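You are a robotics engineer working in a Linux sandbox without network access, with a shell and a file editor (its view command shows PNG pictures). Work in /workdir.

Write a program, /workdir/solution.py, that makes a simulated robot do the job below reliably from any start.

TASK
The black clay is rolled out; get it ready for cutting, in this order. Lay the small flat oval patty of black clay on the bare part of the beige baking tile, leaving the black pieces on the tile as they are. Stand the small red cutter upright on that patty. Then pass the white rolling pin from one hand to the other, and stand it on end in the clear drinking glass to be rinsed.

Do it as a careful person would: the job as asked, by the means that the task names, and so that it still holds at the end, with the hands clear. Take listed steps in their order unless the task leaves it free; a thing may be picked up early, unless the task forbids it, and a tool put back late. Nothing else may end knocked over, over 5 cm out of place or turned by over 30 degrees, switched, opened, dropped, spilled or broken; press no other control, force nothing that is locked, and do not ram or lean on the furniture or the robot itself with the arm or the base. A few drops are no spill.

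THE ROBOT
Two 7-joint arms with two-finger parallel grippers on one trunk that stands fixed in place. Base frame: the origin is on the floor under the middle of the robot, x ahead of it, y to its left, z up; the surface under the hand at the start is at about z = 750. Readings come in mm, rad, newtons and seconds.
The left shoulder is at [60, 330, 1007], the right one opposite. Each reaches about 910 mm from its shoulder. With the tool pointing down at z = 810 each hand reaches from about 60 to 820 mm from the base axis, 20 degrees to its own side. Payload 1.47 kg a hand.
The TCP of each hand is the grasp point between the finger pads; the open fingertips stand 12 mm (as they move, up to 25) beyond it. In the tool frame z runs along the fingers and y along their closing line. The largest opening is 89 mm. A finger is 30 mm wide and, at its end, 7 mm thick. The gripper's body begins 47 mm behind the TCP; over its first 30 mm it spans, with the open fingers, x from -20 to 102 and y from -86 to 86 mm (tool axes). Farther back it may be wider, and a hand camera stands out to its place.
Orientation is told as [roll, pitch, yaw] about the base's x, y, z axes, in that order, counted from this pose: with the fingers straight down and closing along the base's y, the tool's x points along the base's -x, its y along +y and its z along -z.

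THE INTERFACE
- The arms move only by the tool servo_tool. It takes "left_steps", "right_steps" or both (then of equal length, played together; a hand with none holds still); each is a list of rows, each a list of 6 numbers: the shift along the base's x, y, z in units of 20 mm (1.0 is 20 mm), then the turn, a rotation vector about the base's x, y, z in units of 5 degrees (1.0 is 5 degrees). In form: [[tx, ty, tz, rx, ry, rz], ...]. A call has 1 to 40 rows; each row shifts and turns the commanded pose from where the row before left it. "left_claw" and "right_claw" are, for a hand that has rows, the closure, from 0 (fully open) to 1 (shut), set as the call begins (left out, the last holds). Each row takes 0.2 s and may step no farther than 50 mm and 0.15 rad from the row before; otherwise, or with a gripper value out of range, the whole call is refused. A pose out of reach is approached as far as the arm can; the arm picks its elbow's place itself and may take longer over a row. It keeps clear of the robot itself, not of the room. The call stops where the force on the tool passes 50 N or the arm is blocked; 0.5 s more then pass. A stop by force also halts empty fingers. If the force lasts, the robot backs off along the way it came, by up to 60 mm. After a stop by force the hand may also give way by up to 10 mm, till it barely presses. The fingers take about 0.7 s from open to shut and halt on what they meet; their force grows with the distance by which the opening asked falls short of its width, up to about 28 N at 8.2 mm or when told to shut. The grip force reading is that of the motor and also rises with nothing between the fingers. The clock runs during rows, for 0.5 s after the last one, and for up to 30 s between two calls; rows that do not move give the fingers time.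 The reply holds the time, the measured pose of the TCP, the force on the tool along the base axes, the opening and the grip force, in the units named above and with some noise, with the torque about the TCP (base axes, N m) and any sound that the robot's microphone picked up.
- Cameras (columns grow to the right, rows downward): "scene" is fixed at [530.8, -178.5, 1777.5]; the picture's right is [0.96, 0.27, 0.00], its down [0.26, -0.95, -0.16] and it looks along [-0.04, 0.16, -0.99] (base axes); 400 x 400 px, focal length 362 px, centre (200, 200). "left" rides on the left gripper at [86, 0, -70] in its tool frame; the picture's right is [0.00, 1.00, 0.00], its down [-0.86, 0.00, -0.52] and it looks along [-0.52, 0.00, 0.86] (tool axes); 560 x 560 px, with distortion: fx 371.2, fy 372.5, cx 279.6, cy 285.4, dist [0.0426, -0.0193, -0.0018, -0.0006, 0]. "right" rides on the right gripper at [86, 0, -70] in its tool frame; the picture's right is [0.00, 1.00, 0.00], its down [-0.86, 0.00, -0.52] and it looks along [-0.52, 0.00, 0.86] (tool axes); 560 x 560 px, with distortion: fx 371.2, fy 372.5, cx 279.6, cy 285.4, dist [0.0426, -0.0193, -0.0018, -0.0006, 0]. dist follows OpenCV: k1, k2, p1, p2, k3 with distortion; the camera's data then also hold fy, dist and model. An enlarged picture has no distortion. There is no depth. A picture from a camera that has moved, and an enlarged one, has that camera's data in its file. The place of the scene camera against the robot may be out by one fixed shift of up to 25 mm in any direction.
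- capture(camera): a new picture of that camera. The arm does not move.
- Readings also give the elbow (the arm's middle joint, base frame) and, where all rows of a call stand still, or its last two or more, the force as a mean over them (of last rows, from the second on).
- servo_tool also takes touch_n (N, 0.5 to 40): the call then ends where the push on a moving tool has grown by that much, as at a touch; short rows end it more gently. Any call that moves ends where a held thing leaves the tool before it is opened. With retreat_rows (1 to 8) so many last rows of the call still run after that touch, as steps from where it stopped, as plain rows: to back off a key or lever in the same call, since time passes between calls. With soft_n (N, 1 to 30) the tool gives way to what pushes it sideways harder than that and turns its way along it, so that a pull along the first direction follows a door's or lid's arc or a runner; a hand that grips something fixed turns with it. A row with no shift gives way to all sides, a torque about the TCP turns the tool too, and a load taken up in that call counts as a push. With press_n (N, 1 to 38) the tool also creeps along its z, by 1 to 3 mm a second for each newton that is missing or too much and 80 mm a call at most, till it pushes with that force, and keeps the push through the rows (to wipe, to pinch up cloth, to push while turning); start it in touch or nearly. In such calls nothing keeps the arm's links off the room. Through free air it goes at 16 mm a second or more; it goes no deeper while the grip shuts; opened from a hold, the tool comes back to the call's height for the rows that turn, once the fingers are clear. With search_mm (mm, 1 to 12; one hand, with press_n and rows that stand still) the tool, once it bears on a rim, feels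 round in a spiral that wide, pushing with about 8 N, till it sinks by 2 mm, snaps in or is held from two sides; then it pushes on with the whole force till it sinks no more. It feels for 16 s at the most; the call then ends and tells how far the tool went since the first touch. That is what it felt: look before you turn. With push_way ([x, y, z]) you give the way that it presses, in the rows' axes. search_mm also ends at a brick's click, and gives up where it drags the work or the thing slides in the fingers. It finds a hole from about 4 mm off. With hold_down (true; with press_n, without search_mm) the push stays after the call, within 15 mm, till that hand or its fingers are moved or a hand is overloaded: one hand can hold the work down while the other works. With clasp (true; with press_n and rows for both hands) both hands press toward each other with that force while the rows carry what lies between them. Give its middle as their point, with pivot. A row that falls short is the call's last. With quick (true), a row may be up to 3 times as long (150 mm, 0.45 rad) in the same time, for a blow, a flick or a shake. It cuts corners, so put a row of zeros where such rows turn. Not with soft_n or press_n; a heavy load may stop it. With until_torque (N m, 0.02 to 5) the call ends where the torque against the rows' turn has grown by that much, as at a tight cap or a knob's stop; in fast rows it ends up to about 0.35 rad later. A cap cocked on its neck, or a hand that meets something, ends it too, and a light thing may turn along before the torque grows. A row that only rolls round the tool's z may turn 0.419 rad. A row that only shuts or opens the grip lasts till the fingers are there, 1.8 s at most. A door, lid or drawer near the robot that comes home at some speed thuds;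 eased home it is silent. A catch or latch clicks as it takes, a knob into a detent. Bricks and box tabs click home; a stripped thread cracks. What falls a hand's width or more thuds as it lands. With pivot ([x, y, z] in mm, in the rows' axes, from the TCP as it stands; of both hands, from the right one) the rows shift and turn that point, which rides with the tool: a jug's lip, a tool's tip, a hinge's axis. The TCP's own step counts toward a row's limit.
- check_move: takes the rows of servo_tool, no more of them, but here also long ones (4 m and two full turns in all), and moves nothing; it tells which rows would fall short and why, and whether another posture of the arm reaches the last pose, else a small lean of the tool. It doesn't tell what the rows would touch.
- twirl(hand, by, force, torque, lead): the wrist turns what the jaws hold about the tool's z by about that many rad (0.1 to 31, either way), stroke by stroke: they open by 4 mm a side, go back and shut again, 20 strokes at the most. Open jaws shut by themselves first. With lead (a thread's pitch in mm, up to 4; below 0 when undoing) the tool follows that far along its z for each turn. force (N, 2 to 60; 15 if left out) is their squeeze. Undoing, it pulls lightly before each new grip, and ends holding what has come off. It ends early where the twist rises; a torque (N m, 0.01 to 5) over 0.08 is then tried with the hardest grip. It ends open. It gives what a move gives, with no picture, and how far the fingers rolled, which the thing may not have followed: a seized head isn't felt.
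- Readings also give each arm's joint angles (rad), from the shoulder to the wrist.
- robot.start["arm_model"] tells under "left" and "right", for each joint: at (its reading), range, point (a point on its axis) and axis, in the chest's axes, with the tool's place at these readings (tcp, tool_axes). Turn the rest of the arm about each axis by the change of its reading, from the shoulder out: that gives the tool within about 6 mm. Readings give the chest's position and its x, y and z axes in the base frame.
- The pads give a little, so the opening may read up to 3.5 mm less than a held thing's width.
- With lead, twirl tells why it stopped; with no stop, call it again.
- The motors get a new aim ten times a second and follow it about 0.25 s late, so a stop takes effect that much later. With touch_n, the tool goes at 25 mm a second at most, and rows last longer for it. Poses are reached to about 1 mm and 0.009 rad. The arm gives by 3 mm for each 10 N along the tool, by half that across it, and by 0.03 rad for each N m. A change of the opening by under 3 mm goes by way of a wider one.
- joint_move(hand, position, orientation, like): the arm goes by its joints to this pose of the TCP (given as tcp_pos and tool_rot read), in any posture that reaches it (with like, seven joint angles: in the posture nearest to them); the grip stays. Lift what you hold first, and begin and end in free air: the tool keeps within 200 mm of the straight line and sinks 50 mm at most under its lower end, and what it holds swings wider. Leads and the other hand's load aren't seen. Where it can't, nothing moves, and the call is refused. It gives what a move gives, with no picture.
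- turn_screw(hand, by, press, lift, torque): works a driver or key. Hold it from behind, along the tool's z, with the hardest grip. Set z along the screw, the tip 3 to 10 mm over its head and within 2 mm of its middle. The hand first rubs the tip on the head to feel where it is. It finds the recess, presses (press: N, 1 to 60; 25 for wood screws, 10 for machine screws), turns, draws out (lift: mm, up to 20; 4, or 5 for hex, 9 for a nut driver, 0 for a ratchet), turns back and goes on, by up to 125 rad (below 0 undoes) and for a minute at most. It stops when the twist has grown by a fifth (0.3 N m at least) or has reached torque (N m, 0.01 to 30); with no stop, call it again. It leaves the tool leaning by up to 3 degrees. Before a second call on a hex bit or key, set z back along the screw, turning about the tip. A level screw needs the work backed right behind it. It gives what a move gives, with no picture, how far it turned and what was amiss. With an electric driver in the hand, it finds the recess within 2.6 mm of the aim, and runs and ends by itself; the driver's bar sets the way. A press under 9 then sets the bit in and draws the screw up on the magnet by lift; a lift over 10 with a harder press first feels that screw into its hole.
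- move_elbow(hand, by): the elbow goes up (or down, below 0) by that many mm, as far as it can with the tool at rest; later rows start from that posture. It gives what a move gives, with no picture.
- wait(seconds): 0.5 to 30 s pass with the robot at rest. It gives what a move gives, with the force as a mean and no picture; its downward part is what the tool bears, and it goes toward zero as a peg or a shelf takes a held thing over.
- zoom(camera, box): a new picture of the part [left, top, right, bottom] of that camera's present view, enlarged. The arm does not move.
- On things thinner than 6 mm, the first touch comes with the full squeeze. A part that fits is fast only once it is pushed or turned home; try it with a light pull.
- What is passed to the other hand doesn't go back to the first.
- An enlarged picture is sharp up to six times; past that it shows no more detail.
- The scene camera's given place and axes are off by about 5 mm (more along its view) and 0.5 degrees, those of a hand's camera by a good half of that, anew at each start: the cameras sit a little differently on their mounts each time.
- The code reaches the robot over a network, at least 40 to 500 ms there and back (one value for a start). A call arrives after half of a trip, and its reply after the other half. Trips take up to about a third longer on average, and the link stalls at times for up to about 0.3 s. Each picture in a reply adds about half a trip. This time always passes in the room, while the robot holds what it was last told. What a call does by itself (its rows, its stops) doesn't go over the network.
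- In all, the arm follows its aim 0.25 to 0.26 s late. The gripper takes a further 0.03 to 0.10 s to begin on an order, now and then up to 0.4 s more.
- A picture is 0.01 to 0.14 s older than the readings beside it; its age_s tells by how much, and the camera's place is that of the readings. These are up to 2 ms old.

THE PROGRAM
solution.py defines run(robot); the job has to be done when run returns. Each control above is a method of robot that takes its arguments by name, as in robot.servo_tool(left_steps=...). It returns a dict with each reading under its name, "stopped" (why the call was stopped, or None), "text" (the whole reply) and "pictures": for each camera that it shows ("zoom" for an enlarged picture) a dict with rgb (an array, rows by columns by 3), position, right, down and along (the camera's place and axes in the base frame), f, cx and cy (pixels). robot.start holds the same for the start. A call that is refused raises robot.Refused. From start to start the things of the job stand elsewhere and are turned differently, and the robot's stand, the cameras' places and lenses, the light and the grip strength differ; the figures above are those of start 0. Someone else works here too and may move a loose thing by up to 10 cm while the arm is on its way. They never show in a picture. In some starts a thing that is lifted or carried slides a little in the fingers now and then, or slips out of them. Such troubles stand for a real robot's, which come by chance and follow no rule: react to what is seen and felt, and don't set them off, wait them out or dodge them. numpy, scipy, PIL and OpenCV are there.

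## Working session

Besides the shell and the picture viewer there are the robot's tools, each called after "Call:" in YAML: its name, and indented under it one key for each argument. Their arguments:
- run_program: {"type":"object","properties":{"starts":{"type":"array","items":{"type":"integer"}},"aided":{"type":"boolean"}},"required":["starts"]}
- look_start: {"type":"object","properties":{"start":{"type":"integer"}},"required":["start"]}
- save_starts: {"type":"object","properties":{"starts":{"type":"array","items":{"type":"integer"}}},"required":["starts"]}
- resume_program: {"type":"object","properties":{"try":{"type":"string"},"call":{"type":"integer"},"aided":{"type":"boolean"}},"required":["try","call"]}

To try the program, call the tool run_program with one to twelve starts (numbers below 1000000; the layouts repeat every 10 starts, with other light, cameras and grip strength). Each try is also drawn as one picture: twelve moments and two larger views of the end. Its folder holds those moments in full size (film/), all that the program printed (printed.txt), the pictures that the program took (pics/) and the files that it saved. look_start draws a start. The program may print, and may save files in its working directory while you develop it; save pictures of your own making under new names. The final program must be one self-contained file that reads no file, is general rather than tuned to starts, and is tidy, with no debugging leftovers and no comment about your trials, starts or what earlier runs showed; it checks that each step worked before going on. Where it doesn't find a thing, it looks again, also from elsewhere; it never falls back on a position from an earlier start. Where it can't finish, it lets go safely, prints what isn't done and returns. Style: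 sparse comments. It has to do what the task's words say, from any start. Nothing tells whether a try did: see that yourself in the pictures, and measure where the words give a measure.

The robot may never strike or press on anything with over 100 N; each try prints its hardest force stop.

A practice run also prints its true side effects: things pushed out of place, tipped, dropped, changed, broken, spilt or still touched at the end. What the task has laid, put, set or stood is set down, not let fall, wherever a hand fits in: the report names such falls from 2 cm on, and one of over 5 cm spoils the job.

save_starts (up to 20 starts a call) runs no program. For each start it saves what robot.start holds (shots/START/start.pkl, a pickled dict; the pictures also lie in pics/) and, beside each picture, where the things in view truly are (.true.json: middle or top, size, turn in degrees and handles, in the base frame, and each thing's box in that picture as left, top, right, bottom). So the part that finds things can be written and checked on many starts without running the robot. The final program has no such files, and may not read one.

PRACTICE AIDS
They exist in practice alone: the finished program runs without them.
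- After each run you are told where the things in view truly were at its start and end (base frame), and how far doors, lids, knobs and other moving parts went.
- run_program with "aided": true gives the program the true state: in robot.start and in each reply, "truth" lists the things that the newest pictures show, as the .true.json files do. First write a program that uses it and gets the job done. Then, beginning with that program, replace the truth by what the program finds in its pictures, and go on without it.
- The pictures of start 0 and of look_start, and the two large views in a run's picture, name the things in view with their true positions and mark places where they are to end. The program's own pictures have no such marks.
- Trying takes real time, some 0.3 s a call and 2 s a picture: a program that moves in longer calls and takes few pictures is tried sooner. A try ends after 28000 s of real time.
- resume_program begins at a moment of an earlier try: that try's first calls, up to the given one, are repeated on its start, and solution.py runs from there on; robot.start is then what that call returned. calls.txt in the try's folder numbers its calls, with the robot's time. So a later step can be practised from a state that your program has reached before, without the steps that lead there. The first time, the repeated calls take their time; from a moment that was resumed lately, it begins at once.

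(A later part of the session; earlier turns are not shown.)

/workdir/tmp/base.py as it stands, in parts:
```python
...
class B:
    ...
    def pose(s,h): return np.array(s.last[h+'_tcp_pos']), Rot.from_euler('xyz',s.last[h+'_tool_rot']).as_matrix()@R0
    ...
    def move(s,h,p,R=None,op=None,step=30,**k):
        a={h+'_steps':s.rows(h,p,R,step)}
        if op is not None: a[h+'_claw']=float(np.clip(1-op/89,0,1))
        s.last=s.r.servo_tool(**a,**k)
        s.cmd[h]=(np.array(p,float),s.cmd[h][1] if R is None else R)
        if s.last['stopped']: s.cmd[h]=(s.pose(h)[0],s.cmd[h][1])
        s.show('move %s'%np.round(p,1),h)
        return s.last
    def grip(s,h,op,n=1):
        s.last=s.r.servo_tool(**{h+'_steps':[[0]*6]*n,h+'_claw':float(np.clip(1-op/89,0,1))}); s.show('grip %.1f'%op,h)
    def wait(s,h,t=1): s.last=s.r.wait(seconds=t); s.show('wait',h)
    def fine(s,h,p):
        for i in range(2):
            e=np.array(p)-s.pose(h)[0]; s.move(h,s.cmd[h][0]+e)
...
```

Call:
run_program:
  starts: [1,2,5,6,7,8]
  aided: true

```text
start 1: the program ran to its end; ended at 108 s after 73 calls; force stops 0; side effects: none; picture: runs/008_start1/film.png
truly, at the start (base frame, mm): black clay patty middle [496.0, -257.0, 753.0]; baking tile top [537.0, -145.0, 756.0], turned -90.0 degrees; red dot cutter middle [624.0, -243.0, 756.0], turned -90.0 degrees; rolling pin middle [581.0, -344.0, 764.0], turned 1.0 degrees; rinse glass middle [770.0, 130.0, 796.0], turned -90.0 degrees; daisy charm middle [491.0, -23.0, 758.0], turned -90.0 degrees; daisy charm middle [474.0, -26.0, 758.0], turned -90.0 degrees; cream clay bead middle [577.0, 91.0, 753.0], turned -80.0 degrees; daisy charm middle [456.0, -26.0, 758.0], turned -90.0 degrees; pink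 clay bead middle [579.0, 78.0, 753.0], turned -105.0 degrees; two-flower charm middle [509.0, -29.0, 758.0], turned -160.0 degrees; small white clay bead middle [582.0, 67.0, 753.0], turned -90.0 degrees; cream clay bead middle [591.0, 86.0, 753.0], turned -20.0 degrees; daisy charm middle [492.0, -40.0, 758.0], turned -90.0 degrees; pink clay bead middle [593.0, 69.0, 753.0], turned -138.0 degrees; plain black clay disc middle [556.0, -21.0, 758.0]
truly, at the end (base frame, mm): black clay patty middle [536.0, -145.0, 759.0]; red dot cutter middle [537.0, -145.0, 770.0], turned -90.0 degrees; rolling pin middle [772.0, 129.0, 874.0], turned -123.0 degrees; rinse glass middle [770.0, 130.0, 796.0], turned -90.0 degrees; two-flower charm middle [501.0, -81.0, 758.0], turned -100.0 degrees; plain black clay disc middle [527.0, -78.0, 758.0]; plain black clay disc middle [529.0, -64.0, 758.0]; plain black clay disc middle [542.0, -80.0, 758.0]; daisy charm middle [484.0, -80.0, 758.0], turned -90.0 degrees; two-flower charm middle [490.0, -98.0, 758.0], turned -60.0 degrees; plain black clay disc middle [543.0, -65.0, 758.0]; plain black clay disc middle [543.0, -48.0, 758.0]; plain black clay disc middle [556.0, -81.0, 758.0]; plain black clay disc middle [556.0, -66.0, 758.0]; plain black clay disc middle [556.0, -49.0, 758.0]; baking tile middle [514.0, -111.0, 753.0], turned -90.0 degrees
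truly, parts that move: clay scale tare button slides from 0 (shut) to 2 (open) mm: -0 at the start, -0 to -0 on the way, -0 at the end; pliers handle turns from 0 (shut) to 14 (open) degrees: -0 at the start, -0 to -0 on the way, -0 at the end
.281, 2.03, 0.204, 0.672, -0.182]
61.0 right [580.4, -344.2, 776.2] [237.5, -302.7, 1246.9] [0.243, 0.471, -0.279, 2.03, 0.204, 0.672, -0.183]
62.7 right [580.4, -345.1, 819.8] [212.3, -308.2, 1259.9] [0.257, 0.38, -0.302, 2.018, 0.161, 0.768, -0.155]
64.6 right [580.2, -344.6, 899.8] [182.3, -313.3, 1278.6] [0.271, 0.248, -0.321, 1.944, 0.094, 0.965, -0.11]
66.4 right [580.2, -344.5, 899.7] [182.3, -313.3, 1278.6] [0.271, 0.25, -0.321, 1.944, 0.096, 0.965, -0.11]
69.3 right [520.0, -200.2, 929.5] [154.4, -307.6, 1285.8] [0.403, 0.171, -0.291, 1.953, 0.398, 1.203, 0.974]
73.0 right [560.0, -2.8, 940.4] [188.5, -278.7, 1272.8] [0.422, 0.305, -0.079, 2.318, 2.381, 1.194, 0.367]
74.8 right [559.7, -1.1, 940.2] [185.1, -277.0, 1271.9] [0.422, 0.307, -0.077, 2.316, 2.379, 1.194, 0.367]
77.1 left [499.7, 150.2, 1120.6] [-3.8, 360.4, 1295.5] [0.396, -0.417, -0.054, 2.231, 0.183, 0.778, -0.363]
79.2 left [535.5, 33.1, 1085.3] [71.2, 316.7, 1305.1] [0.426, -0.126, 0.119, 2.07, 0.091, 0.625, -0.12]
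81.8 left [566.4, 8.7, 1026.5] [118.9, 297.2, 1296.0] [0.429, 0.049, 0.131, 2.049, 0.059, 0.469, -0.094]
83.2 left [566.5, 9.4, 1026.1] [118.9, 297.2, 1296.0] [0.429, 0.049, 0.131, 2.051, 0.056, 0.468, -0.093]
84.5 right [560.2, -1.0, 940.9] [187.3, -275.3, 1269.7] [0.422, 0.307, -0.075, 2.316, 2.379, 1.194, 0.367]
85.8 right [514.5, -78.2, 941.5] [151.4, -306.6, 1289.4] [0.318, 0.15, -0.154, 2.552, 2.22, 1.309, 0.361]
86.9 left [560.9, -0.8, 1071.2] [109.5, 299.2, 1298.8] [0.438, 0.014, 0.141, 1.958, 0.035, 0.593, -0.052]
88.9 left [600.9, 149.5, 1071.3] [92.0, 321.9, 1305.8] [0.298, -0.068, -0.024, 2.033, 0.305, 0.651, -0.534]
91.1 left [729.7, 133.1, 1070.0] [202.1, 283.3, 1262.7] [0.344, 0.353, -0.07, 1.522, 0.04, 0.693, -0.019]
92.9 left [773.6, 131.0, 1070.8] [243.6, 273.4, 1232.8] [0.312, 0.522, -0.061, 1.269, 0.059, 0.777, -0.044]
95.2 left [772.7, 129.5, 990.2] [250.5, 270.7, 1231.9] [0.314, 0.553, -0.052, 1.449, 0.065, 0.564, -0.049]
99.0 left [773.8, 129.9, 963.8] [257.6, 270.2, 1225.6] [0.311, 0.581, -0.047, 1.482, 0.068, 0.504, -0.052]
100.1 left [773.9, 129.9, 963.9] [257.6, 270.2, 1225.6] [0.311, 0.581, -0.047, 1.482, 0.068, 0.504, -0.052]
101.7 left [773.9, 129.9, 963.8] [257.9, 269.0, 1223.4] [0.316, 0.581, -0.054, 1.482, 0.063, 0.503, -0.04]
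104.3 left [725.6, 143.6, 1037.4] [198.7, 285.9, 1265.6] [0.326, 0.342, -0.063, 1.63, 0.044, 0.595, -0.028]
108.0 left [725.8, 143.4, 1037.7] [198.7, 285.9, 1265.6] [0.326, 0.342, -0.063, 1.628, 0.045, 0.595, -0.03]

start 2: the program ran to its end; ended at 108 s after 73 calls; force stops 0; side effects: none; picture: runs/008_start2/film.png
truly, at the start (base frame, mm): black clay patty middle [396.0, -257.0, 753.0]; baking tile top [437.0, -145.0, 756.0], turned -90.0 degrees; red dot cutter middle [524.0, -243.0, 756.0], turned -90.0 degrees; rolling pin middle [480.0, -320.0, 764.0], turned -90.0 degrees; rinse glass middle [707.0, 321.0, 796.0], turned 5.0 degrees; daisy charm middle [391.0, -23.0, 758.0], turned -90.0 degrees; daisy charm middle [374.0, -26.0, 758.0], turned -90.0 degrees; daisy charm middle [356.0, -26.0, 758.0], turned -90.0 degrees; two-flower charm middle [409.0, -29.0, 758.0], turned -160.0 degrees; daisy charm middle [392.0, -40.0, 758.0], turned -90.0 degrees; daisy charm middle [375.0, -44.0, 758.0], turned -90.0 degrees; plain black clay disc middle [433.0, -35.0, 758.0]; plain black clay disc middle [456.0, -21.0, 758.0]; daisy charm middle [341.0, -37.0, 758.0], turned -90.0 degrees; daisy charm middle [357.0, -44.0, 758.0], turned -90.0 degrees; two-flower charm middle [411.0, -48.0, 758.0], turned -80.0 degrees
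truly, at the end (base frame, mm): black clay patty middle [437.0, -145.0, 759.0]; baking tile top [437.0, -145.0, 756.0], turned -90.0 degrees; red dot cutter middle [438.0, -145.0, 769.0], turned -89.0 degrees; rolling pin middle [708.0, 320.0, 874.0], turned 93.0 degrees; rinse glass middle [707.0, 321.0, 796.0], turned 5.0 degrees; ochre clay lump middle [521.0, -89.0, 758.0]; purple clay slab middle [526.0, -38.0, 755.0]; crumpled violet clay lump middle [564.0, -98.0, 758.0]; pink clay lump middle [583.0, -82.0, 759.0]; tan clay lump middle [557.0, -26.0, 757.0]; plain black clay disc middle [442.0, -80.0, 758.0]; small white clay block middle [511.0, -3.0, 756.0]; oblong lilac clay lump middle [580.0, -123.0, 756.0]; plain black clay disc middle [427.0, -78.0, 758.0]; large white clay block middle [527.0, 18.0, 762.0]; baking tile middle [414.0, -111.0, 753.0], turned -90.0 degrees
truly, parts that move: clay scale tare button slides from 0 (shut) to 2 (open) mm: -0 at the start, -0 to -0 on the way, -0 at the end
9, -0.223, 2.435, 0.089, 0.515, 1.527]
60.6 right [478.7, -318.8, 777.0] [165.3, -315.0, 1283.4] [0.258, 0.197, -0.223, 2.436, 0.087, 0.515, 1.527]
62.4 right [479.5, -319.5, 820.1] [136.7, -320.3, 1294.8] [0.265, 0.086, -0.239, 2.416, 0.033, 0.644, 1.567]
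64.4 right [477.8, -319.3, 900.4] [87.3, -335.0, 1300.4] [0.262, -0.087, -0.234, 2.339, -0.026, 0.888, 1.611]
66.1 right [478.0, -319.3, 900.2] [87.3, -335.0, 1300.4] [0.262, -0.086, -0.234, 2.339, -0.026, 0.887, 1.611]
67.9 right [519.6, -199.5, 930.1] [110.1, -325.6, 1303.7] [0.332, -0.017, -0.169, 2.227, 0.428, 0.838, 1.717]
71.2 right [559.5, -0.2, 938.8] [188.1, -275.3, 1270.0] [0.435, 0.309, -0.087, 2.316, 2.381, 1.192, 0.365]
73.0 right [558.9, 0.4, 938.9] [190.9, -274.4, 1270.0] [0.436, 0.309, -0.086, 2.316, 2.382, 1.19, 0.365]
75.3 left [499.4, 150.2, 1119.1] [-8.1, 358.9, 1297.2] [0.384, -0.421, -0.038, 2.239, 0.178, 0.77, -0.356]
77.4 left [533.4, 31.4, 1084.5] [73.1, 317.2, 1302.8] [0.412, -0.129, 0.138, 2.077, 0.082, 0.62, -0.108]
80.2 left [564.0, 11.4, 1024.2] [112.5, 297.1, 1297.7] [0.412, 0.04, 0.148, 2.066, 0.049, 0.459, -0.087]
81.5 left [564.7, 12.2, 1024.5] [114.9, 298.4, 1297.0] [0.412, 0.038, 0.148, 2.066, 0.047, 0.459, -0.086]
82.9 right [559.0, 0.4, 939.2] [190.9, -274.4, 1270.0] [0.435, 0.309, -0.084, 2.316, 2.384, 1.192, 0.363]
84.2 right [512.7, -76.0, 938.8] [153.9, -307.7, 1288.3] [0.332, 0.152, -0.161, 2.553, 2.227, 1.307, 0.356]
85.4 left [558.2, 0.6, 1070.4] [105.0, 304.2, 1299.2] [0.422, 0.003, 0.159, 1.972, 0.024, 0.59, -0.044]
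87.3 left [598.6, 149.8, 1069.2] [89.9, 320.2, 1303.2] [0.288, -0.077, -0.01, 2.051, 0.302, 0.635, -0.525]
90.0 left [666.1, 320.7, 1070.6] [121.1, 327.7, 1299.4] [0.127, 0.033, -0.113, 1.939, 0.007, 0.59, -0.003]
91.9 left [705.2, 320.2, 1071.0] [156.1, 324.7, 1286.9] [0.119, 0.162, -0.112, 1.78, 0.035, 0.62, -0.021]
94.2 left [706.9, 321.0, 989.8] [177.5, 320.2, 1279.1] [0.11, 0.239, -0.101, 1.918, 0.058, 0.407, -0.042]
98.2 left [706.5, 320.4, 962.2] [191.7, 319.5, 1278.3] [0.106, 0.274, -0.094, 1.957, 0.068, 0.333, -0.049]
99.8 left [706.5, 320.4, 962.2] [191.7, 319.5, 1278.3] [0.106, 0.274, -0.094, 1.957, 0.068, 0.333, -0.049]
101.5 left [706.5, 320.4, 962.2] [191.7, 319.5, 1278.3] [0.106, 0.274, -0.094, 1.957, 0.068, 0.333, -0.049]
104.1 left [656.5, 321.4, 1037.8] [121.4, 327.9, 1298.8] [0.12, 0.026, -0.108, 2.046, 0.01, 0.49, -0.009]
107.8 left [656.8, 321.4, 1037.7] [117.6, 326.2, 1297.0] [0.12, 0.026, -0.108, 2.044, 0.01, 0.49, -0.009]

start 5: the program ran to its end; ended at 96 s after 73 calls; force stops 0; side effects: none; picture: runs/008_start5/film.png
truly, at the start (base frame, mm): black clay patty middle [496.0, -207.0, 753.0]; baking tile top [537.0, -95.0, 756.0], turned -90.0 degrees; red dot cutter middle [624.0, -193.0, 756.0], turned -90.0 degrees; rolling pin middle [513.0, -306.0, 764.0], turned 178.0 degrees; rinse glass middle [770.0, 180.0, 796.0], turned -90.0 degrees; daisy charm middle [441.0, 13.0, 758.0], turned -90.0 degrees; daisy charm middle [456.0, 24.0, 758.0], turned -90.0 degrees; daisy charm middle [442.0, -5.0, 758.0], turned -90.0 degrees; daisy charm middle [457.0, 6.0, 758.0], turned -90.0 degrees; daisy charm middle [474.0, 24.0, 758.0], turned -90.0 degrees; daisy charm middle [491.0, 27.0, 758.0], turned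 -90.0 degrees; daisy charm middle [475.0, 6.0, 758.0], turned -90.0 degrees; daisy charm middle [458.0, -11.0, 758.0], turned -90.0 degrees; daisy charm middle [449.0, -27.0, 758.0], turned -90.0 degrees; daisy charm middle [492.0, 10.0, 758.0], turned -90.0 degrees; daisy charm middle [475.0, -12.0, 758.0], turned -90.0 degrees
truly, at the end (base frame, mm): black clay patty middle [537.0, -95.0, 759.0]; baking tile top [537.0, -95.0, 756.0], turned -90.0 degrees; red dot cutter middle [536.0, -96.0, 770.0], turned -90.0 degrees; rolling pin middle [772.0, 180.0, 874.0], turned 21.0 degrees; rinse glass middle [770.0, 180.0, 796.0], turned -90.0 degrees; two-flower charm middle [482.0, -64.0, 758.0], turned -150.0 degrees; two-flower charm middle [490.0, -48.0, 758.0], turned -60.0 degrees; baking tile middle [514.0, -61.0, 753.0], turned -90.0 degrees; two-flower charm middle [501.0, -31.0, 758.0], turned -100.0 degrees; plain black clay disc middle [527.0, -28.0, 758.0]; plain black clay disc middle [542.0, -30.0, 758.0]; two-flower charm middle [509.0, -15.0, 758.0], turned -90.0 degrees; plain black clay disc middle [556.0, -31.0, 758.0]; plain black clay disc middle [543.0, -15.0, 758.0]; plain black clay disc middle [570.0, -34.0, 758.0]; plain black clay disc middle [556.0, -16.0, 758.0]
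398, 0.295, -0.335, 2.309, 0.18, 0.557, -0.038]
53.0 right [512.3, -306.0, 776.8] [189.9, -293.6, 1274.3] [0.398, 0.295, -0.335, 2.309, 0.18, 0.557, -0.038]
54.6 right [510.9, -305.1, 819.0] [160.3, -304.8, 1288.2] [0.419, 0.185, -0.363, 2.3, 0.105, 0.668, 0.017]
56.3 right [512.3, -305.7, 900.5] [118.8, -324.5, 1298.7] [0.422, 0.026, -0.37, 2.217, 0.01, 0.899, 0.084]
57.9 right [512.3, -305.7, 900.1] [118.8, -324.5, 1298.7] [0.422, 0.026, -0.372, 2.217, 0.01, 0.899, 0.084]
60.5 right [520.5, -199.5, 930.7] [154.4, -300.7, 1288.3] [0.45, 0.168, -0.337, 1.957, 0.405, 1.197, 0.998]
64.0 right [560.9, 0.3, 937.9] [188.6, -267.6, 1269.3] [0.473, 0.316, -0.126, 2.311, 2.388, 1.201, 0.374]
65.6 right [560.7, 0.7, 938.5] [188.6, -267.6, 1269.3] [0.473, 0.316, -0.126, 2.311, 2.384, 1.199, 0.375]
67.9 left [500.0, 149.8, 1120.0] [-4.1, 361.3, 1298.1] [0.393, -0.415, -0.049, 2.232, 0.183, 0.775, -0.363]
69.5 left [537.3, 34.5, 1080.7] [72.3, 317.5, 1306.6] [0.421, -0.12, 0.119, 2.077, 0.091, 0.613, -0.126]
71.8 left [569.4, 12.5, 1022.2] [120.9, 293.3, 1296.0] [0.424, 0.054, 0.129, 2.054, 0.063, 0.459, -0.108]
73.5 left [569.1, 12.6, 1021.1] [120.9, 293.3, 1296.0] [0.422, 0.056, 0.131, 2.056, 0.068, 0.459, -0.113]
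74.6 right [561.0, 0.9, 938.6] [188.6, -267.6, 1269.3] [0.473, 0.316, -0.124, 2.309, 2.384, 1.197, 0.375]
75.8 right [515.1, -79.0, 938.7] [153.6, -306.6, 1287.8] [0.367, 0.157, -0.204, 2.548, 2.218, 1.314, 0.365]
76.8 left [561.1, -0.4, 1069.6] [107.2, 300.1, 1296.6] [0.436, 0.016, 0.143, 1.96, 0.033, 0.592, -0.056]
78.5 left [599.5, 149.6, 1067.9] [91.6, 320.4, 1302.6] [0.298, -0.07, -0.023, 2.044, 0.307, 0.642, -0.534]
80.2 left [728.8, 181.1, 1070.8] [190.8, 294.9, 1270.8] [0.298, 0.304, -0.093, 1.59, 0.044, 0.672, -0.021]
81.3 left [771.4, 181.7, 1071.0] [233.5, 288.7, 1246.3] [0.267, 0.463, -0.084, 1.36, 0.068, 0.744, -0.047]
83.2 left [772.7, 180.6, 990.8] [241.0, 284.0, 1238.8] [0.264, 0.508, -0.072, 1.52, 0.077, 0.539, -0.058]
87.1 left [772.3, 179.9, 960.4] [248.3, 283.4, 1233.1] [0.262, 0.536, -0.066, 1.566, 0.08, 0.463, -0.061]
88.0 left [773.2, 180.3, 960.6] [249.7, 282.0, 1233.7] [0.269, 0.541, -0.073, 1.56, 0.077, 0.466, -0.047]
89.5 left [773.1, 180.3, 960.5] [249.7, 282.0, 1233.7] [0.269, 0.541, -0.073, 1.56, 0.077, 0.466, -0.047]
92.0 left [723.5, 189.5, 1034.7] [192.7, 295.9, 1275.7] [0.286, 0.298, -0.087, 1.702, 0.047, 0.564, -0.028]
95.6 left [723.7, 189.6, 1034.8] [192.7, 295.9, 1275.7] [0.286, 0.3, -0.087, 1.7, 0.047, 0.565, -0.028]

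start 6: the program ran to its end; ended at 123 s after 73 calls; force stops 0; side effects: none; picture: runs/008_start6/film.png
truly, at the start (base frame, mm): black clay patty middle [396.0, -207.0, 753.0]; baking tile top [437.0, -95.0, 756.0], turned -90.0 degrees; red dot cutter middle [524.0, -193.0, 756.0], turned -90.0 degrees; rolling pin middle [430.0, -307.0, 764.0], turned -5.0 degrees; rinse glass middle [704.0, 373.0, 796.0], turned 178.0 degrees; large white clay block middle [527.0, 68.0, 762.0]; small white clay bead middle [482.0, 117.0, 753.0], turned -90.0 degrees; pink clay bead middle [493.0, 119.0, 753.0], turned -138.0 degrees; pink clay bead middle [479.0, 128.0, 753.0], turned -105.0 degrees; white spacer bead middle [479.0, 93.0, 751.0], turned -90.0 degrees; cream clay bead middle [509.0, 119.0, 753.0], turned -120.0 degrees; small white clay block middle [511.0, 47.0, 756.0]; cream clay bead middle [501.0, 129.0, 753.0], turned 10.0 degrees; cream clay bead middle [491.0, 136.0, 753.0], turned -20.0 degrees; cream clay bead middle [477.0, 141.0, 753.0], turned -80.0 degrees; plain black clay disc middle [456.0, 29.0, 758.0]
truly, at the end (base frame, mm): black clay patty middle [438.0, -95.0, 759.0]; baking tile top [437.0, -95.0, 756.0], turned -90.0 degrees; red dot cutter middle [438.0, -95.0, 770.0], turned -90.0 degrees; rolling pin middle [704.0, 375.0, 874.0], turned -77.0 degrees; rinse glass middle [704.0, 373.0, 796.0], turned 178.0 degrees; ochre clay lump middle [521.0, -39.0, 758.0]; crumpled violet clay lump middle [564.0, -48.0, 758.0]; oblong lilac clay lump middle [580.0, -73.0, 756.0]; pink clay lump middle [583.0, -32.0, 759.0]; plain black clay disc middle [442.0, -30.0, 758.0]; purple clay slab middle [526.0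, 12.0, 755.0]; plain black clay disc middle [443.0, -15.0, 758.0]; plain black clay disc middle [427.0, -28.0, 758.0]; plain black clay disc middle [429.0, -14.0, 758.0]; tan clay lump middle [557.0, 24.0, 757.0]; wrapped purple clay block middle [592.0, -161.0, 760.0], turned -86.0 degrees
truly, parts that move: pliers handle turns from 0 (shut) to 14 (open) degrees: -0 at the start, -0 to -0 on the way, -0 at the end
75, -0.25, 2.608, 0.026, 0.469, 0.138]
69.0 right [429.1, -306.8, 776.0] [134.8, -321.0, 1297.0] [0.319, 0.073, -0.25, 2.608, 0.026, 0.468, 0.14]
70.9 right [428.6, -306.2, 819.6] [95.4, -331.3, 1302.4] [0.316, -0.061, -0.251, 2.588, -0.038, 0.62, 0.187]
73.0 right [428.9, -306.8, 899.7] [41.0, -351.9, 1301.3] [0.375, -0.251, -0.302, 2.496, -0.103, 0.895, 0.239]
74.8 right [429.0, -306.8, 899.2] [41.0, -351.9, 1301.3] [0.375, -0.25, -0.302, 2.498, -0.103, 0.894, 0.239]
77.8 right [518.5, -198.3, 929.5] [150.8, -307.3, 1288.0] [0.386, 0.155, -0.267, 1.972, 0.401, 1.182, 1.026]
81.5 right [561.3, -0.5, 938.3] [192.8, -281.9, 1269.9] [0.36, 0.321, -0.014, 2.307, 2.37, 1.196, 0.358]
83.4 right [560.9, 0.2, 938.2] [193.5, -279.5, 1270.4] [0.36, 0.321, -0.014, 2.307, 2.37, 1.196, 0.358]
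86.0 left [499.9, 150.8, 1120.4] [-5.6, 360.7, 1294.1] [0.389, -0.419, -0.045, 2.234, 0.173, 0.773, -0.354]
88.5 left [536.0, 31.4, 1084.5] [70.4, 318.0, 1305.5] [0.419, -0.12, 0.129, 2.065, 0.079, 0.627, -0.112]
91.5 left [567.9, 11.4, 1025.2] [119.5, 296.9, 1296.5] [0.421, 0.051, 0.138, 2.049, 0.049, 0.469, -0.096]
93.0 left [567.5, 11.4, 1024.9] [119.5, 296.9, 1296.5] [0.419, 0.049, 0.138, 2.051, 0.056, 0.471, -0.101]
94.7 right [561.6, 0.5, 938.6] [194.4, -278.4, 1268.8] [0.36, 0.321, -0.014, 2.304, 2.367, 1.194, 0.36]
96.4 right [516.1, -77.8, 939.6] [158.8, -308.2, 1287.1] [0.251, 0.166, -0.091, 2.539, 2.208, 1.316, 0.361]
97.7 left [560.1, 2.0, 1069.8] [106.2, 301.6, 1298.4] [0.429, 0.009, 0.148, 1.965, 0.028, 0.595, -0.054]
99.7 left [600.3, 149.8, 1069.4] [90.2, 321.0, 1302.9] [0.295, -0.07, -0.017, 2.04, 0.297, 0.646, -0.527]
102.8 left [662.9, 374.3, 1069.2] [119.5, 332.0, 1299.1] [0.082, 0.03, -0.157, 1.946, 0.009, 0.59, -0.014]
105.2 left [703.6, 374.8, 1069.6] [157.7, 331.5, 1284.3] [0.075, 0.166, -0.154, 1.777, 0.04, 0.625, -0.03]
107.8 left [705.1, 375.0, 991.1] [177.7, 328.5, 1281.9] [0.065, 0.239, -0.141, 1.913, 0.068, 0.417, -0.051]
111.9 left [704.5, 375.0, 962.4] [191.4, 331.2, 1276.2] [0.059, 0.274, -0.133, 1.955, 0.082, 0.34, -0.063]
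113.2 left [704.5, 375.0, 962.4] [191.4, 331.2, 1276.2] [0.059, 0.274, -0.133, 1.955, 0.082, 0.34, -0.063]
115.3 left [704.5, 375.0, 962.5] [191.4, 331.2, 1276.2] [0.059, 0.274, -0.133, 1.955, 0.082, 0.34, -0.063]
118.2 left [654.8, 371.8, 1037.5] [121.0, 336.0, 1297.0] [0.082, 0.026, -0.152, 2.042, 0.005, 0.496, -0.009]
122.1 left [655.0, 371.9, 1037.6] [121.0, 336.0, 1297.0] [0.08, 0.028, -0.152, 2.042, 0.005, 0.497, -0.009]

start 7: the program ran to its end; ended at 92 s after 73 calls; force stops 0; side effects: none; picture: runs/008_start7/film.png
truly, at the start (base frame, mm): black clay patty middle [496.0, -257.0, 753.0]; baking tile top [537.0, -145.0, 756.0], turned -90.0 degrees; red dot cutter middle [624.0, -243.0, 756.0], turned -90.0 degrees; rolling pin middle [580.0, -320.0, 764.0], turned -90.0 degrees; rinse glass middle [808.0, 326.0, 796.0], turned -10.0 degrees; daisy charm middle [471.0, -129.0, 758.0], turned -90.0 degrees; daisy charm middle [464.0, -112.0, 758.0], turned -90.0 degrees; oval steel scraper middle [495.0, -301.0, 752.0], turned 8.0 degrees; two-flower charm middle [482.0, -114.0, 758.0], turned -150.0 degrees; daisy charm middle [455.0, -94.0, 758.0], turned -90.0 degrees; daisy charm middle [472.0, -95.0, 758.0], turned -90.0 degrees; two-flower charm middle [490.0, -98.0, 758.0], turned -60.0 degrees; daisy charm middle [449.0, -77.0, 758.0], turned -90.0 degrees; daisy charm middle [467.0, -78.0, 758.0], turned -90.0 degrees; daisy charm middle [484.0, -80.0, 758.0], turned -90.0 degrees; baking tile middle [514.0, -111.0, 753.0], turned -90.0 degrees
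truly, at the end (base frame, mm): black clay patty middle [537.0, -145.0, 759.0]; baking tile top [537.0, -145.0, 756.0], turned -90.0 degrees; red dot cutter middle [538.0, -146.0, 769.0], turned -90.0 degrees; rolling pin middle [809.0, 326.0, 874.0], turned 82.0 degrees; rinse glass middle [808.0, 326.0, 796.0], turned -9.0 degrees; plain black clay disc middle [527.0, -78.0, 758.0]; plain black clay disc middle [529.0, -64.0, 758.0]; plain black clay disc middle [542.0, -80.0, 758.0]; plain black clay disc middle [543.0, -64.0, 758.0]; baking tile middle [514.0, -111.0, 753.0], turned -90.0 degrees; ochre clay lump middle [621.0, -89.0, 758.0]; purple clay slab middle [626.0, -38.0, 755.0]; small white clay block middle [611.0, -3.0, 756.0]; large white clay block middle [627.0, 18.0, 762.0]; white spacer bead middle [579.0, 44.0, 751.0], turned -90.0 degrees; crumpled violet clay lump middle [664.0, -98.0, 758.0]
truly, parts that move: clay scale tare button slides from 0 (shut) to 2 (open) mm: -0 at the start, -0 to -0 on the way, -0 at the end
, -0.349, 2.042, 0.251, 0.661, 1.421]
50.6 right [578.5, -318.9, 775.5] [232.5, -285.1, 1245.0] [0.361, 0.475, -0.349, 2.044, 0.251, 0.661, 1.421]
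52.2 right [578.9, -318.7, 819.1] [210.5, -288.5, 1259.6] [0.386, 0.384, -0.382, 2.03, 0.199, 0.759, 1.456]
54.0 right [578.4, -319.0, 898.8] [177.3, -300.3, 1279.5] [0.408, 0.248, -0.414, 1.958, 0.117, 0.955, 1.511]
55.5 right [578.5, -319.2, 898.6] [177.3, -300.3, 1279.5] [0.408, 0.25, -0.414, 1.958, 0.117, 0.955, 1.51]
57.0 right [519.8, -200.3, 928.4] [106.4, -321.7, 1300.3] [0.478, -0.021, -0.318, 2.238, 0.435, 0.822, 1.707]
60.1 right [558.5, 0.3, 938.2] [185.7, -265.3, 1267.6] [0.571, 0.316, -0.223, 2.323, 2.402, 1.223, 0.387]
61.6 right [558.3, 0.2, 938.1] [185.7, -265.3, 1267.6] [0.571, 0.316, -0.223, 2.323, 2.402, 1.223, 0.387]
63.8 left [500.2, 148.5, 1120.1] [-1.2, 359.4, 1295.2] [0.405, -0.415, -0.056, 2.229, 0.173, 0.775, -0.354]
65.4 left [535.1, 31.3, 1082.5] [76.2, 316.0, 1304.0] [0.433, -0.122, 0.117, 2.073, 0.079, 0.618, -0.11]
67.7 left [564.1, 10.3, 1023.3] [116.4, 296.4, 1297.2] [0.435, 0.044, 0.127, 2.065, 0.051, 0.461, -0.089]
68.8 left [564.0, 10.6, 1023.0] [116.4, 298.7, 1294.8] [0.435, 0.042, 0.127, 2.065, 0.049, 0.461, -0.087]
70.0 right [558.4, 0.2, 938.3] [185.7, -265.3, 1267.6] [0.569, 0.316, -0.222, 2.323, 2.402, 1.225, 0.387]
71.1 right [513.7, -76.3, 939.0] [152.7, -300.4, 1290.5] [0.469, 0.161, -0.298, 2.553, 2.236, 1.33, 0.367]
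72.2 left [560.7, -0.3, 1071.0] [107.3, 300.9, 1298.4] [0.442, 0.014, 0.138, 1.958, 0.03, 0.595, -0.052]
74.0 left [598.5, 148.8, 1072.1] [90.3, 323.1, 1304.0] [0.307, -0.077, -0.028, 2.04, 0.297, 0.651, -0.522]
76.5 left [769.6, 327.6, 1069.2] [220.9, 314.4, 1256.1] [0.168, 0.401, -0.206, 1.463, 0.129, 0.712, -0.075]
77.8 left [808.3, 327.5, 1069.9] [259.5, 312.2, 1230.2] [0.133, 0.562, -0.192, 1.218, 0.15, 0.796, -0.079]
79.8 left [808.9, 327.2, 989.9] [266.4, 308.5, 1220.0] [0.133, 0.593, -0.173, 1.396, 0.166, 0.586, -0.098]
83.5 left [808.6, 326.6, 962.6] [270.2, 309.0, 1217.2] [0.131, 0.614, -0.164, 1.44, 0.173, 0.52, -0.105]
84.5 left [807.9, 327.4, 962.7] [267.5, 311.4, 1218.3] [0.129, 0.613, -0.162, 1.445, 0.175, 0.518, -0.106]
85.7 left [807.9, 327.4, 962.7] [267.5, 311.4, 1218.3] [0.129, 0.613, -0.162, 1.443, 0.175, 0.518, -0.106]
88.3 left [758.7, 326.9, 1037.1] [212.9, 314.9, 1258.6] [0.168, 0.372, -0.192, 1.595, 0.124, 0.606, -0.079]
91.8 left [758.9, 326.8, 1037.3] [212.9, 314.9, 1258.6] [0.168, 0.374, -0.192, 1.593, 0.124, 0.606, -0.079]

start 8: the program ran to its end; ended at 98 s after 73 calls; force stops 0; side effects: none; picture: runs/008_start8/film.png
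truly, at the start (base frame, mm): black clay patty middle [446.0, -257.0, 753.0]; baking tile top [487.0, -145.0, 756.0], turned -90.0 degrees; red dot cutter middle [574.0, -243.0, 756.0], turned -90.0 degrees; rolling pin middle [468.0, -343.0, 764.0], turned -180.0 degrees; rinse glass middle [720.0, 130.0, 796.0], turned -90.0 degrees; daisy charm middle [406.0, -26.0, 758.0], turned -90.0 degrees; daisy charm middle [424.0, -26.0, 758.0], turned -90.0 degrees; daisy charm middle [391.0, -37.0, 758.0], turned -90.0 degrees; daisy charm middle [441.0, -23.0, 758.0], turned -90.0 degrees; daisy charm middle [407.0, -44.0, 758.0], turned -90.0 degrees; daisy charm middle [425.0, -44.0, 758.0], turned -90.0 degrees; daisy charm middle [442.0, -40.0, 758.0], turned -90.0 degrees; daisy charm middle [392.0, -55.0, 758.0], turned -90.0 degrees; two-flower charm middle [459.0, -29.0, 758.0], turned -160.0 degrees; daisy charm middle [408.0, -61.0, 758.0], turned -90.0 degrees; daisy charm middle [425.0, -62.0, 758.0], turned -90.0 degrees
truly, at the end (base frame, mm): black clay patty middle [486.0, -145.0, 759.0]; baking tile top [487.0, -145.0, 756.0], turned -90.0 degrees; red dot cutter middle [486.0, -145.0, 770.0], turned -90.0 degrees; rolling pin middle [722.0, 129.0, 874.0], turned -148.0 degrees; rinse glass middle [720.0, 130.0, 796.0], turned -90.0 degrees; plain black clay disc middle [520.0, -84.0, 758.0]; plain black clay disc middle [520.0, -67.0, 758.0]; plain black clay disc middle [506.0, -81.0, 758.0]; plain black clay disc middle [506.0, -66.0, 758.0]; plain black clay disc middle [533.0, -69.0, 758.0]; plain black clay disc middle [534.0, -84.0, 758.0]; plain black clay disc middle [492.0, -80.0, 758.0]; plain black clay disc middle [520.0, -52.0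, 758.0]; plain black clay disc middle [493.0, -65.0, 758.0]; plain black clay disc middle [533.0, -53.0, 758.0]; plain black clay disc middle [506.0, -49.0, 758.0]
truly, parts that move: clay scale tare button slides from 0 (shut) to 2 (open) mm: -0 at the start, -0 to -0 on the way, -0 at the end
 0.18, -0.389, 2.477, 0.136, 0.499, -0.124]
54.9 right [468.0, -342.4, 776.9] [158.5, -314.4, 1283.6] [0.375, 0.18, -0.389, 2.477, 0.134, 0.499, -0.124]
56.5 right [467.9, -342.3, 819.7] [128.0, -325.0, 1297.9] [0.387, 0.052, -0.414, 2.463, 0.031, 0.627, -0.047]
58.3 right [468.1, -341.8, 899.8] [77.2, -345.8, 1305.3] [0.377, -0.126, -0.398, 2.375, -0.068, 0.881, 0.03]
59.8 right [468.3, -341.8, 899.0] [77.2, -345.8, 1305.3] [0.377, -0.126, -0.398, 2.377, -0.066, 0.88, 0.028]
62.4 right [520.5, -197.7, 930.2] [154.0, -302.9, 1289.7] [0.433, 0.166, -0.311, 1.958, 0.393, 1.19, 0.991]
66.0 right [560.4, 0.7, 939.3] [188.4, -276.4, 1268.8] [0.454, 0.311, -0.105, 2.311, 2.382, 1.192, 0.38]
67.6 right [560.5, 0.7, 940.1] [186.0, -275.0, 1271.6] [0.454, 0.309, -0.105, 2.311, 2.381, 1.19, 0.38]
69.8 left [500.4, 149.8, 1120.3] [-4.6, 361.4, 1294.7] [0.393, -0.414, -0.049, 2.229, 0.182, 0.778, -0.361]
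72.2 left [535.6, 33.3, 1083.2] [70.1, 318.1, 1304.5] [0.421, -0.124, 0.122, 2.073, 0.089, 0.62, -0.12]
74.6 left [567.1, 11.4, 1025.2] [119.3, 297.0, 1299.2] [0.422, 0.049, 0.134, 2.053, 0.056, 0.468, -0.098]
76.0 left [567.0, 11.5, 1025.0] [119.3, 297.0, 1299.2] [0.422, 0.049, 0.134, 2.053, 0.058, 0.468, -0.099]
77.1 right [560.7, 0.8, 940.3] [186.0, -275.0, 1271.6] [0.454, 0.309, -0.105, 2.311, 2.381, 1.19, 0.38]
78.3 right [514.9, -76.3, 940.9] [152.7, -306.3, 1290.9] [0.351, 0.152, -0.182, 2.546, 2.222, 1.306, 0.372]
80.0 left [560.3, -0.3, 1070.8] [106.7, 299.6, 1301.0] [0.435, 0.012, 0.147, 1.962, 0.03, 0.593, -0.051]
81.8 left [600.4, 149.6, 1070.0] [91.7, 323.4, 1304.2] [0.297, -0.07, -0.021, 2.039, 0.302, 0.648, -0.527]
83.2 left [680.9, 129.5, 1069.8] [163.8, 296.9, 1283.2] [0.335, 0.188, -0.023, 1.749, -0.01, 0.627, 0.026]
84.4 left [721.4, 128.7, 1070.3] [197.6, 288.5, 1268.4] [0.312, 0.325, -0.021, 1.56, 0.012, 0.679, -0.005]
86.3 left [721.9, 128.8, 990.4] [208.6, 281.6, 1262.3] [0.309, 0.382, -0.016, 1.71, 0.014, 0.471, -0.009]
90.0 left [722.4, 129.4, 963.5] [217.5, 282.2, 1255.0] [0.307, 0.414, -0.014, 1.747, 0.014, 0.405, -0.01]
91.0 left [722.0, 129.6, 963.4] [216.5, 279.4, 1251.6] [0.307, 0.412, -0.014, 1.749, 0.014, 0.403, -0.01]
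92.2 left [722.0, 129.6, 963.3] [216.5, 279.4, 1251.6] [0.307, 0.412, -0.014, 1.749, 0.014, 0.403, -0.01]
94.6 left [674.1, 143.6, 1038.5] [159.5, 299.8, 1287.7] [0.309, 0.173, -0.014, 1.859, 0.005, 0.532, -0.003]
98.2 left [674.3, 143.6, 1038.7] [156.5, 299.4, 1287.4] [0.309, 0.173, -0.014, 1.857, 0.005, 0.532, -0.003]
```

```bash
cd /workdir; cp solution.py tmp/aided_v1.py; grep -H -E "MOVED|SOUND|STOP" runs/008_*/log.txt | cut -c1-170; for s in 1 2 5 6 7 8; do echo "== $s"; head -2 runs/008_start$s/log.txt | cut -c1-100; python3 - <<E
import re
last={}
for l in open('runs/008_start$s/log.txt'):
    m=re.match(r'\s+(\S+) (.....) z (\S+) rel \[(.*)\] (\S+) o (\S+) (\S+)',l)
    if m:
        k=m[2]; v=[float(x) for x in m[4].split()]
        if k not in last or max(abs(a-b) for a,b in zip(v,last[k]))>1.6: print(l.rstrip()); last[k]=v
E
done; grep -h END runs/008_*/log.txt | grep -o "'tilt': [0-9]*" | tr '\n' ' '
```

```text
== 1
4.0 [0.176, -0.127, 0.117, 1.798, 0.01, 1.471, 0.291] [74.3, 319.9, 1305.9] None
8.2 [0.211, -0.258, 0.037, 2.072, 0.009, 1.33, 0.241] [38.2, -335.6, 1304.3] None
  17.6 black z 801.0 rel [ 0.   0.1 23. ] None o 17.5 4.7
  39.4 red d z 822.7 rel [ 4.6  0.4 21.7] 0 o 12.9 14.5
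  48.2 red d z 793.3 rel [ 4.3 -0.1 23.3] 2 o 19.9 0.1
  62.7 rolli z 819.8 rel [ 1.6 -0.1 12.8] 0 o 27.4 28.1
  85.8 rolli z 1025.8 rel [-47.4  -0.   72.7] 90 o 27.4 28.2
  91.1 rolli z 1070.0 rel [-49.7   0.2  73.9] 90 o 27.1 27.7
== 2
3.9 [0.243, -0.124, 0.052, 1.794, 0.007, 1.473, 0.291] [77.5, 322.8, 1304.1] None
8.2 [0.276, -0.257, -0.021, 2.068, -0.007, 1.333, 0.26] [40.0, -339.2, 1305.1] None
  17.8 black z 800.9 rel [-0.1 -0.2 23.9] None o 18.5 4.3
  40.2 red d z 824.6 rel [ 5.8 -0.3 21.7] 0 o 12.6 7.5
  50.1 red d z 793.2 rel [ 5.6 -0.5 24.2] 2 o 20.6 0.1
  62.4 rolli z 820.1 rel [ 1.5 -0.5 13.1] 0 o 27.3 22.0
  84.2 rolli z 1023.7 rel [-47.4  -0.3  73.8] 90 o 27.4 22.0
== 5
3.8 [0.344, -0.126, -0.04, 1.798, -0.005, 1.471, 0.304] [73.8, 327.0, 1302.8] None
8.0 [0.23, -0.258, 0.017, 2.072, 0.005, 1.332, 0.244] [32.9, -332.6, 1305.8] None
  16.1 black z 801.4 rel [-0.4 -0.4 23.4] None o 18.2 4.1
  35.1 red d z 823.1 rel [ 5.5 -0.3 22.1] 0 o 12.9 10.7
  54.6 rolli z 819.0 rel [ 1.1 -0.1 13. ] 0 o 27.1 27.8
  56.3 rolli z 900.5 rel [ 0.7  0.3 15.5] 2 o 27.1 28.1
  64.0 rolli z 937.9 rel [ 2.8  0.2 14.6] 90 o 27.1 27.5
  75.8 rolli z 1020.7 rel [-47.4   0.2  71.4] 90 o 27.5 28.0
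== 6
4.2 [0.178, -0.129, 0.113, 1.801, 0.016, 1.466, 0.288] [71.1, 322.3, 1306.8] None
8.7 [0.236, -0.264, 0.014, 2.077, 0.005, 1.323, 0.244] [32.8, -333.5, 1304.8] None
  19.5 black z 802.0 rel [ 0.9  0.4 23. ] None o 17.9 4.7
  44.5 red d z 821.8 rel [ 4.8  0.4 20.8] 1 o 12.9 10.7
  70.9 rolli z 819.6 rel [ 1.4 -0.4 12.6] 0 o 27.6 21.9
  96.4 rolli z 1024.2 rel [-47.8  -0.3  74.1] 90 o 27.4 22.4
== 7
3.9 [0.211, -0.126, 0.082, 1.798, 0.009, 1.47, 0.29] [71.8, 323.9, 1304.3] None
7.8 [0.274, -0.258, -0.021, 2.072, -0.007, 1.33, 0.257] [34.3, -337.1, 1306.0] None
  15.8 black z 801.5 rel [-0.8 -0.1 23.5] None o 18.4 4.2
  34.9 red d z 823.3 rel [ 4.9  0.2 23.3] 0 o 12.8 10.4
  52.2 rolli z 819.1 rel [ 1.3 -0.1 12.1] 0 o 27.5 27.7
  60.1 rolli z 938.2 rel [ 3.2 -0.2 12.5] 90 o 27.5 27.7
  71.1 rolli z 1022.7 rel [-47.4   0.   73.8] 90 o 27.7 27.1
== 8
3.8 [0.251, -0.126, 0.045, 1.796, 0.005, 1.471, 0.297] [75.2, 323.8, 1305.6] None
7.7 [0.22, -0.255, 0.026, 2.068, 0.007, 1.333, 0.243] [35.5, -334.4, 1302.4] None
  15.7 black z 800.6 rel [-1.5 -0.3 22.6] None o 18.3 3.9
  36.4 red d z 823.5 rel [ 6.  -0.2 21.6] 0 o 12.7 9.9
  56.5 rolli z 819.7 rel [ 0.  -0.4 12.7] 0 o 27.5 27.6
  66.0 rolli z 939.3 rel [ 2.2 -0.6 12.2] 90 o 27.2 28.1
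  78.3 rolli z 1024.3 rel [-47.6  -0.6  73.2] 90 o 27.5 28.1
  80.0 rolli z 1070.8 rel [-49.3   0.3  73.9] 90 o 27.5 27.8
'tilt': 90 'tilt': 0 'tilt': 2 'tilt': 90 'tilt': 0 'tilt': 2 'tilt': 90 'tilt': 0 'tilt': 1 'tilt': 90 'tilt': 0 'tilt': 1 'tilt': 90 'tilt': 0 'tilt': 2 'tilt': 90 'tilt': 0 'tilt': 1 
```

```bash
cd /workdir; sed -n 25,34p runs/008_start5/calls.txt | tr '\n' ';'; cat tmp/base.py > solution.py; cat >> solution.py <<'E'
def both(b,tag=''):
    r=b.r.capture(camera='right'); o=[]; D={}
    for t in r['truth']:
        D[t['name']]=t
        if t['name']=='red dot cutter': o+=['C',t['centre'],t['tilt'],t['foot_top_z'][0]]
        if t['name']=='black clay patty': o+=['P',t['centre'][:2],t['top_z']]
    print(tag,*o); return D.get('red dot cutter')
def run(robot):
    b=B(robot); h='right'; b.show=lambda *a:None
    b.last=robot.wait(seconds=0.5); b.cmd[h]=b.pose(h)
    off=np.array([0,5.6]); zo=28.7
    for dx,dy,dz in [(0,0,4),(0,2,2.5),(0,-2,2.5),(5,0.9,2.5),(0,3,2),(0,-3,2),(0,0,6),(0,4,1.5),(0,-4,1.5)]:
        q=np.r_[np.array([437+dx,-145.7+dy])+off,763+dz+zo]
        b.move(h,q+[0,0,4],step=3); b.fine(h,q+[0,0,3]); b.move(h,b.cmd[h][0]+(q-b.pose(h)[0]),step=2)
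        both(b,f'held {dx,dy,dz}'); b.grip(h,19); b.wait(h,12); c=both(b,'   after')
        if c['tilt']>20 or c['centre'][2]<767: break
        q=np.r_[np.array(c['centre'][:2])+[0,5.6],790.6]; b.move(h,q+[0,0,1]); b.fine(h,q); b.grip(h,14.5); b.grip(h,11); p=b.pose(h)[0]
        b.move(h,q+[0,0,6],step=3); c=both(b,'   regrip'); p=b.pose(h)[0]; off=p[:2]-c['centre'][:2]; zo=p[2]-c['foot_top_z'][0]
        if c['tilt']>10: break
E
```

```text
25 33.4 s servo_tool;26 35.1 s servo_tool;27 35.2 s zoom;28 37.5 s servo_tool;29 37.6 s capture;30 38.8 s servo_tool;31 38.9 s zoom;32 39.6 s servo_tool;33 40.4 s servo_tool;34 41.2 s servo_tool;
```

Call:
resume_program:
  try: "003_start0"
  call: 32
  aided: true

```text
start 0: the program ran to its end; ended at 176 s after 91 calls; force stops 0; side effects: cutter red is still touched; picture: runs/009_start0/film.png
truly, at the start (base frame, mm): black clay patty middle [396.0, -257.0, 753.0]; baking tile top [437.0, -145.0, 756.0], turned -90.0 degrees; red dot cutter middle [524.0, -243.0, 756.0], turned -90.0 degrees; rolling pin middle [480.0, -320.0, 764.0], turned -90.0 degrees; rinse glass middle [690.0, 120.0, 797.0], turned -179.0 degrees; oval steel scraper middle [395.0, -301.0, 752.0], turned 8.0 degrees; daisy charm middle [356.0, -25.0, 758.0], turned -90.0 degrees; daisy charm middle [341.0, -37.0, 758.0], turned -90.0 degrees; daisy charm middle [374.0, -26.0, 758.0], turned -90.0 degrees; daisy charm middle [357.0, -44.0, 758.0], turned -90.0 degrees; daisy charm middle [391.0, -23.0, 758.0], turned -90.0 degrees; daisy charm middle [342.0, -55.0, 758.0], turned -90.0 degrees; daisy charm middle [375.0, -44.0, 758.0], turned -90.0 degrees; daisy charm middle [358.0, -61.0, 758.0], turned -90.0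 degrees; daisy charm middle [392.0, -40.0, 758.0], turned -90.0 degrees; two-flower charm middle [409.0, -29.0, 758.0], turned -160.0 degrees
truly, at the end (base frame, mm): black clay patty middle [437.0, -146.0, 759.0]; baking tile top [437.0, -145.0, 756.0], turned -90.0 degrees; red dot cutter middle [438.0, -152.0, 776.0], turned -90.0 degrees; rolling pin middle [480.0, -320.0, 764.0], turned -90.0 degrees; rinse glass middle [690.0, 120.0, 797.0], turned -179.0 degrees; baking tile middle [414.0, -111.0, 753.0], turned -90.0 degrees; two-flower charm middle [382.0, -114.0, 758.0], turned -150.0 degrees; plain black clay disc middle [442.0, -80.0, 758.0]; plain black clay disc middle [456.0, -81.0, 758.0]; two-flower charm middle [390.0, -98.0, 758.0], turned -60.0 degrees; plain black clay disc middle [427.0, -78.0, 758.0]; daisy charm middle [371.0, -129.0, 758.0], turned -90.0 degrees; plain black clay disc middle [470.0, -84.0, 758.0]; two-flower charm middle [401.0, -81.0, 758.0], turned -100.0 degrees; plain black clay disc middle [484.0, -84.0, 758.0]; daisy charm middle [364.0, -112.0, 758.0], turned -90.0 degrees
held (0, 0, 4) P [437.0, -146.0] 763.0 C [437.0, -146.0, 772.0] 0 766.0
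   after P [437.0, -146.0] 763.0 C [437.0, -146.0, 770.0] 1 763.0
   regrip P [437.0, -146.0] 763.0 C [437.0, -151.0, 776.0] 3 769.0
held (0, 2, 2.5) P [437.0, -146.0] 763.0 C [436.0, -143.0, 771.0] 3 764.0
   after P [437.0, -146.0] 763.0 C [436.0, -143.0, 769.0] 2 762.0
   regrip P [437.0, -146.0] 763.0 C [436.0, -144.0, 775.0] 3 768.0
held (0, -2, 2.5) P [437.0, -146.0] 763.0 C [437.0, -148.0, 772.0] 3 765.0
   after P [437.0, -146.0] 763.0 C [437.0, -148.0, 769.0] 2 763.0
   regrip P [437.0, -146.0] 763.0 C [437.0, -147.0, 776.0] 2 769.0
held (5, 0.9, 2.5) P [437.0, -146.0] 763.0 C [442.0, -144.0, 772.0] 2 765.0
   after P [437.0, -146.0] 763.0 C [442.0, -144.0, 769.0] 4 762.0
   regrip P [437.0, -146.0] 763.0 C [442.0, -139.0, 775.0] 1 768.0
held (0, 3, 2) P [437.0, -146.0] 763.0 C [437.0, -143.0, 771.0] 1 765.0
   after P [437.0, -146.0] 763.0 C [437.0, -142.0, 769.0] 2 763.0
   regrip P [437.0, -146.0] 763.0 C [436.0, -143.0, 776.0] 9 768.0
held (0, -3, 2) P [437.0, -146.0] 763.0 C [438.0, -149.0, 773.0] 9 765.0
   after P [437.0, -146.0] 763.0 C [438.0, -152.0, 769.0] 4 762.0
   regrip P [437.0, -146.0] 763.0 C [438.0, -152.0, 776.0] 20 767.0
```

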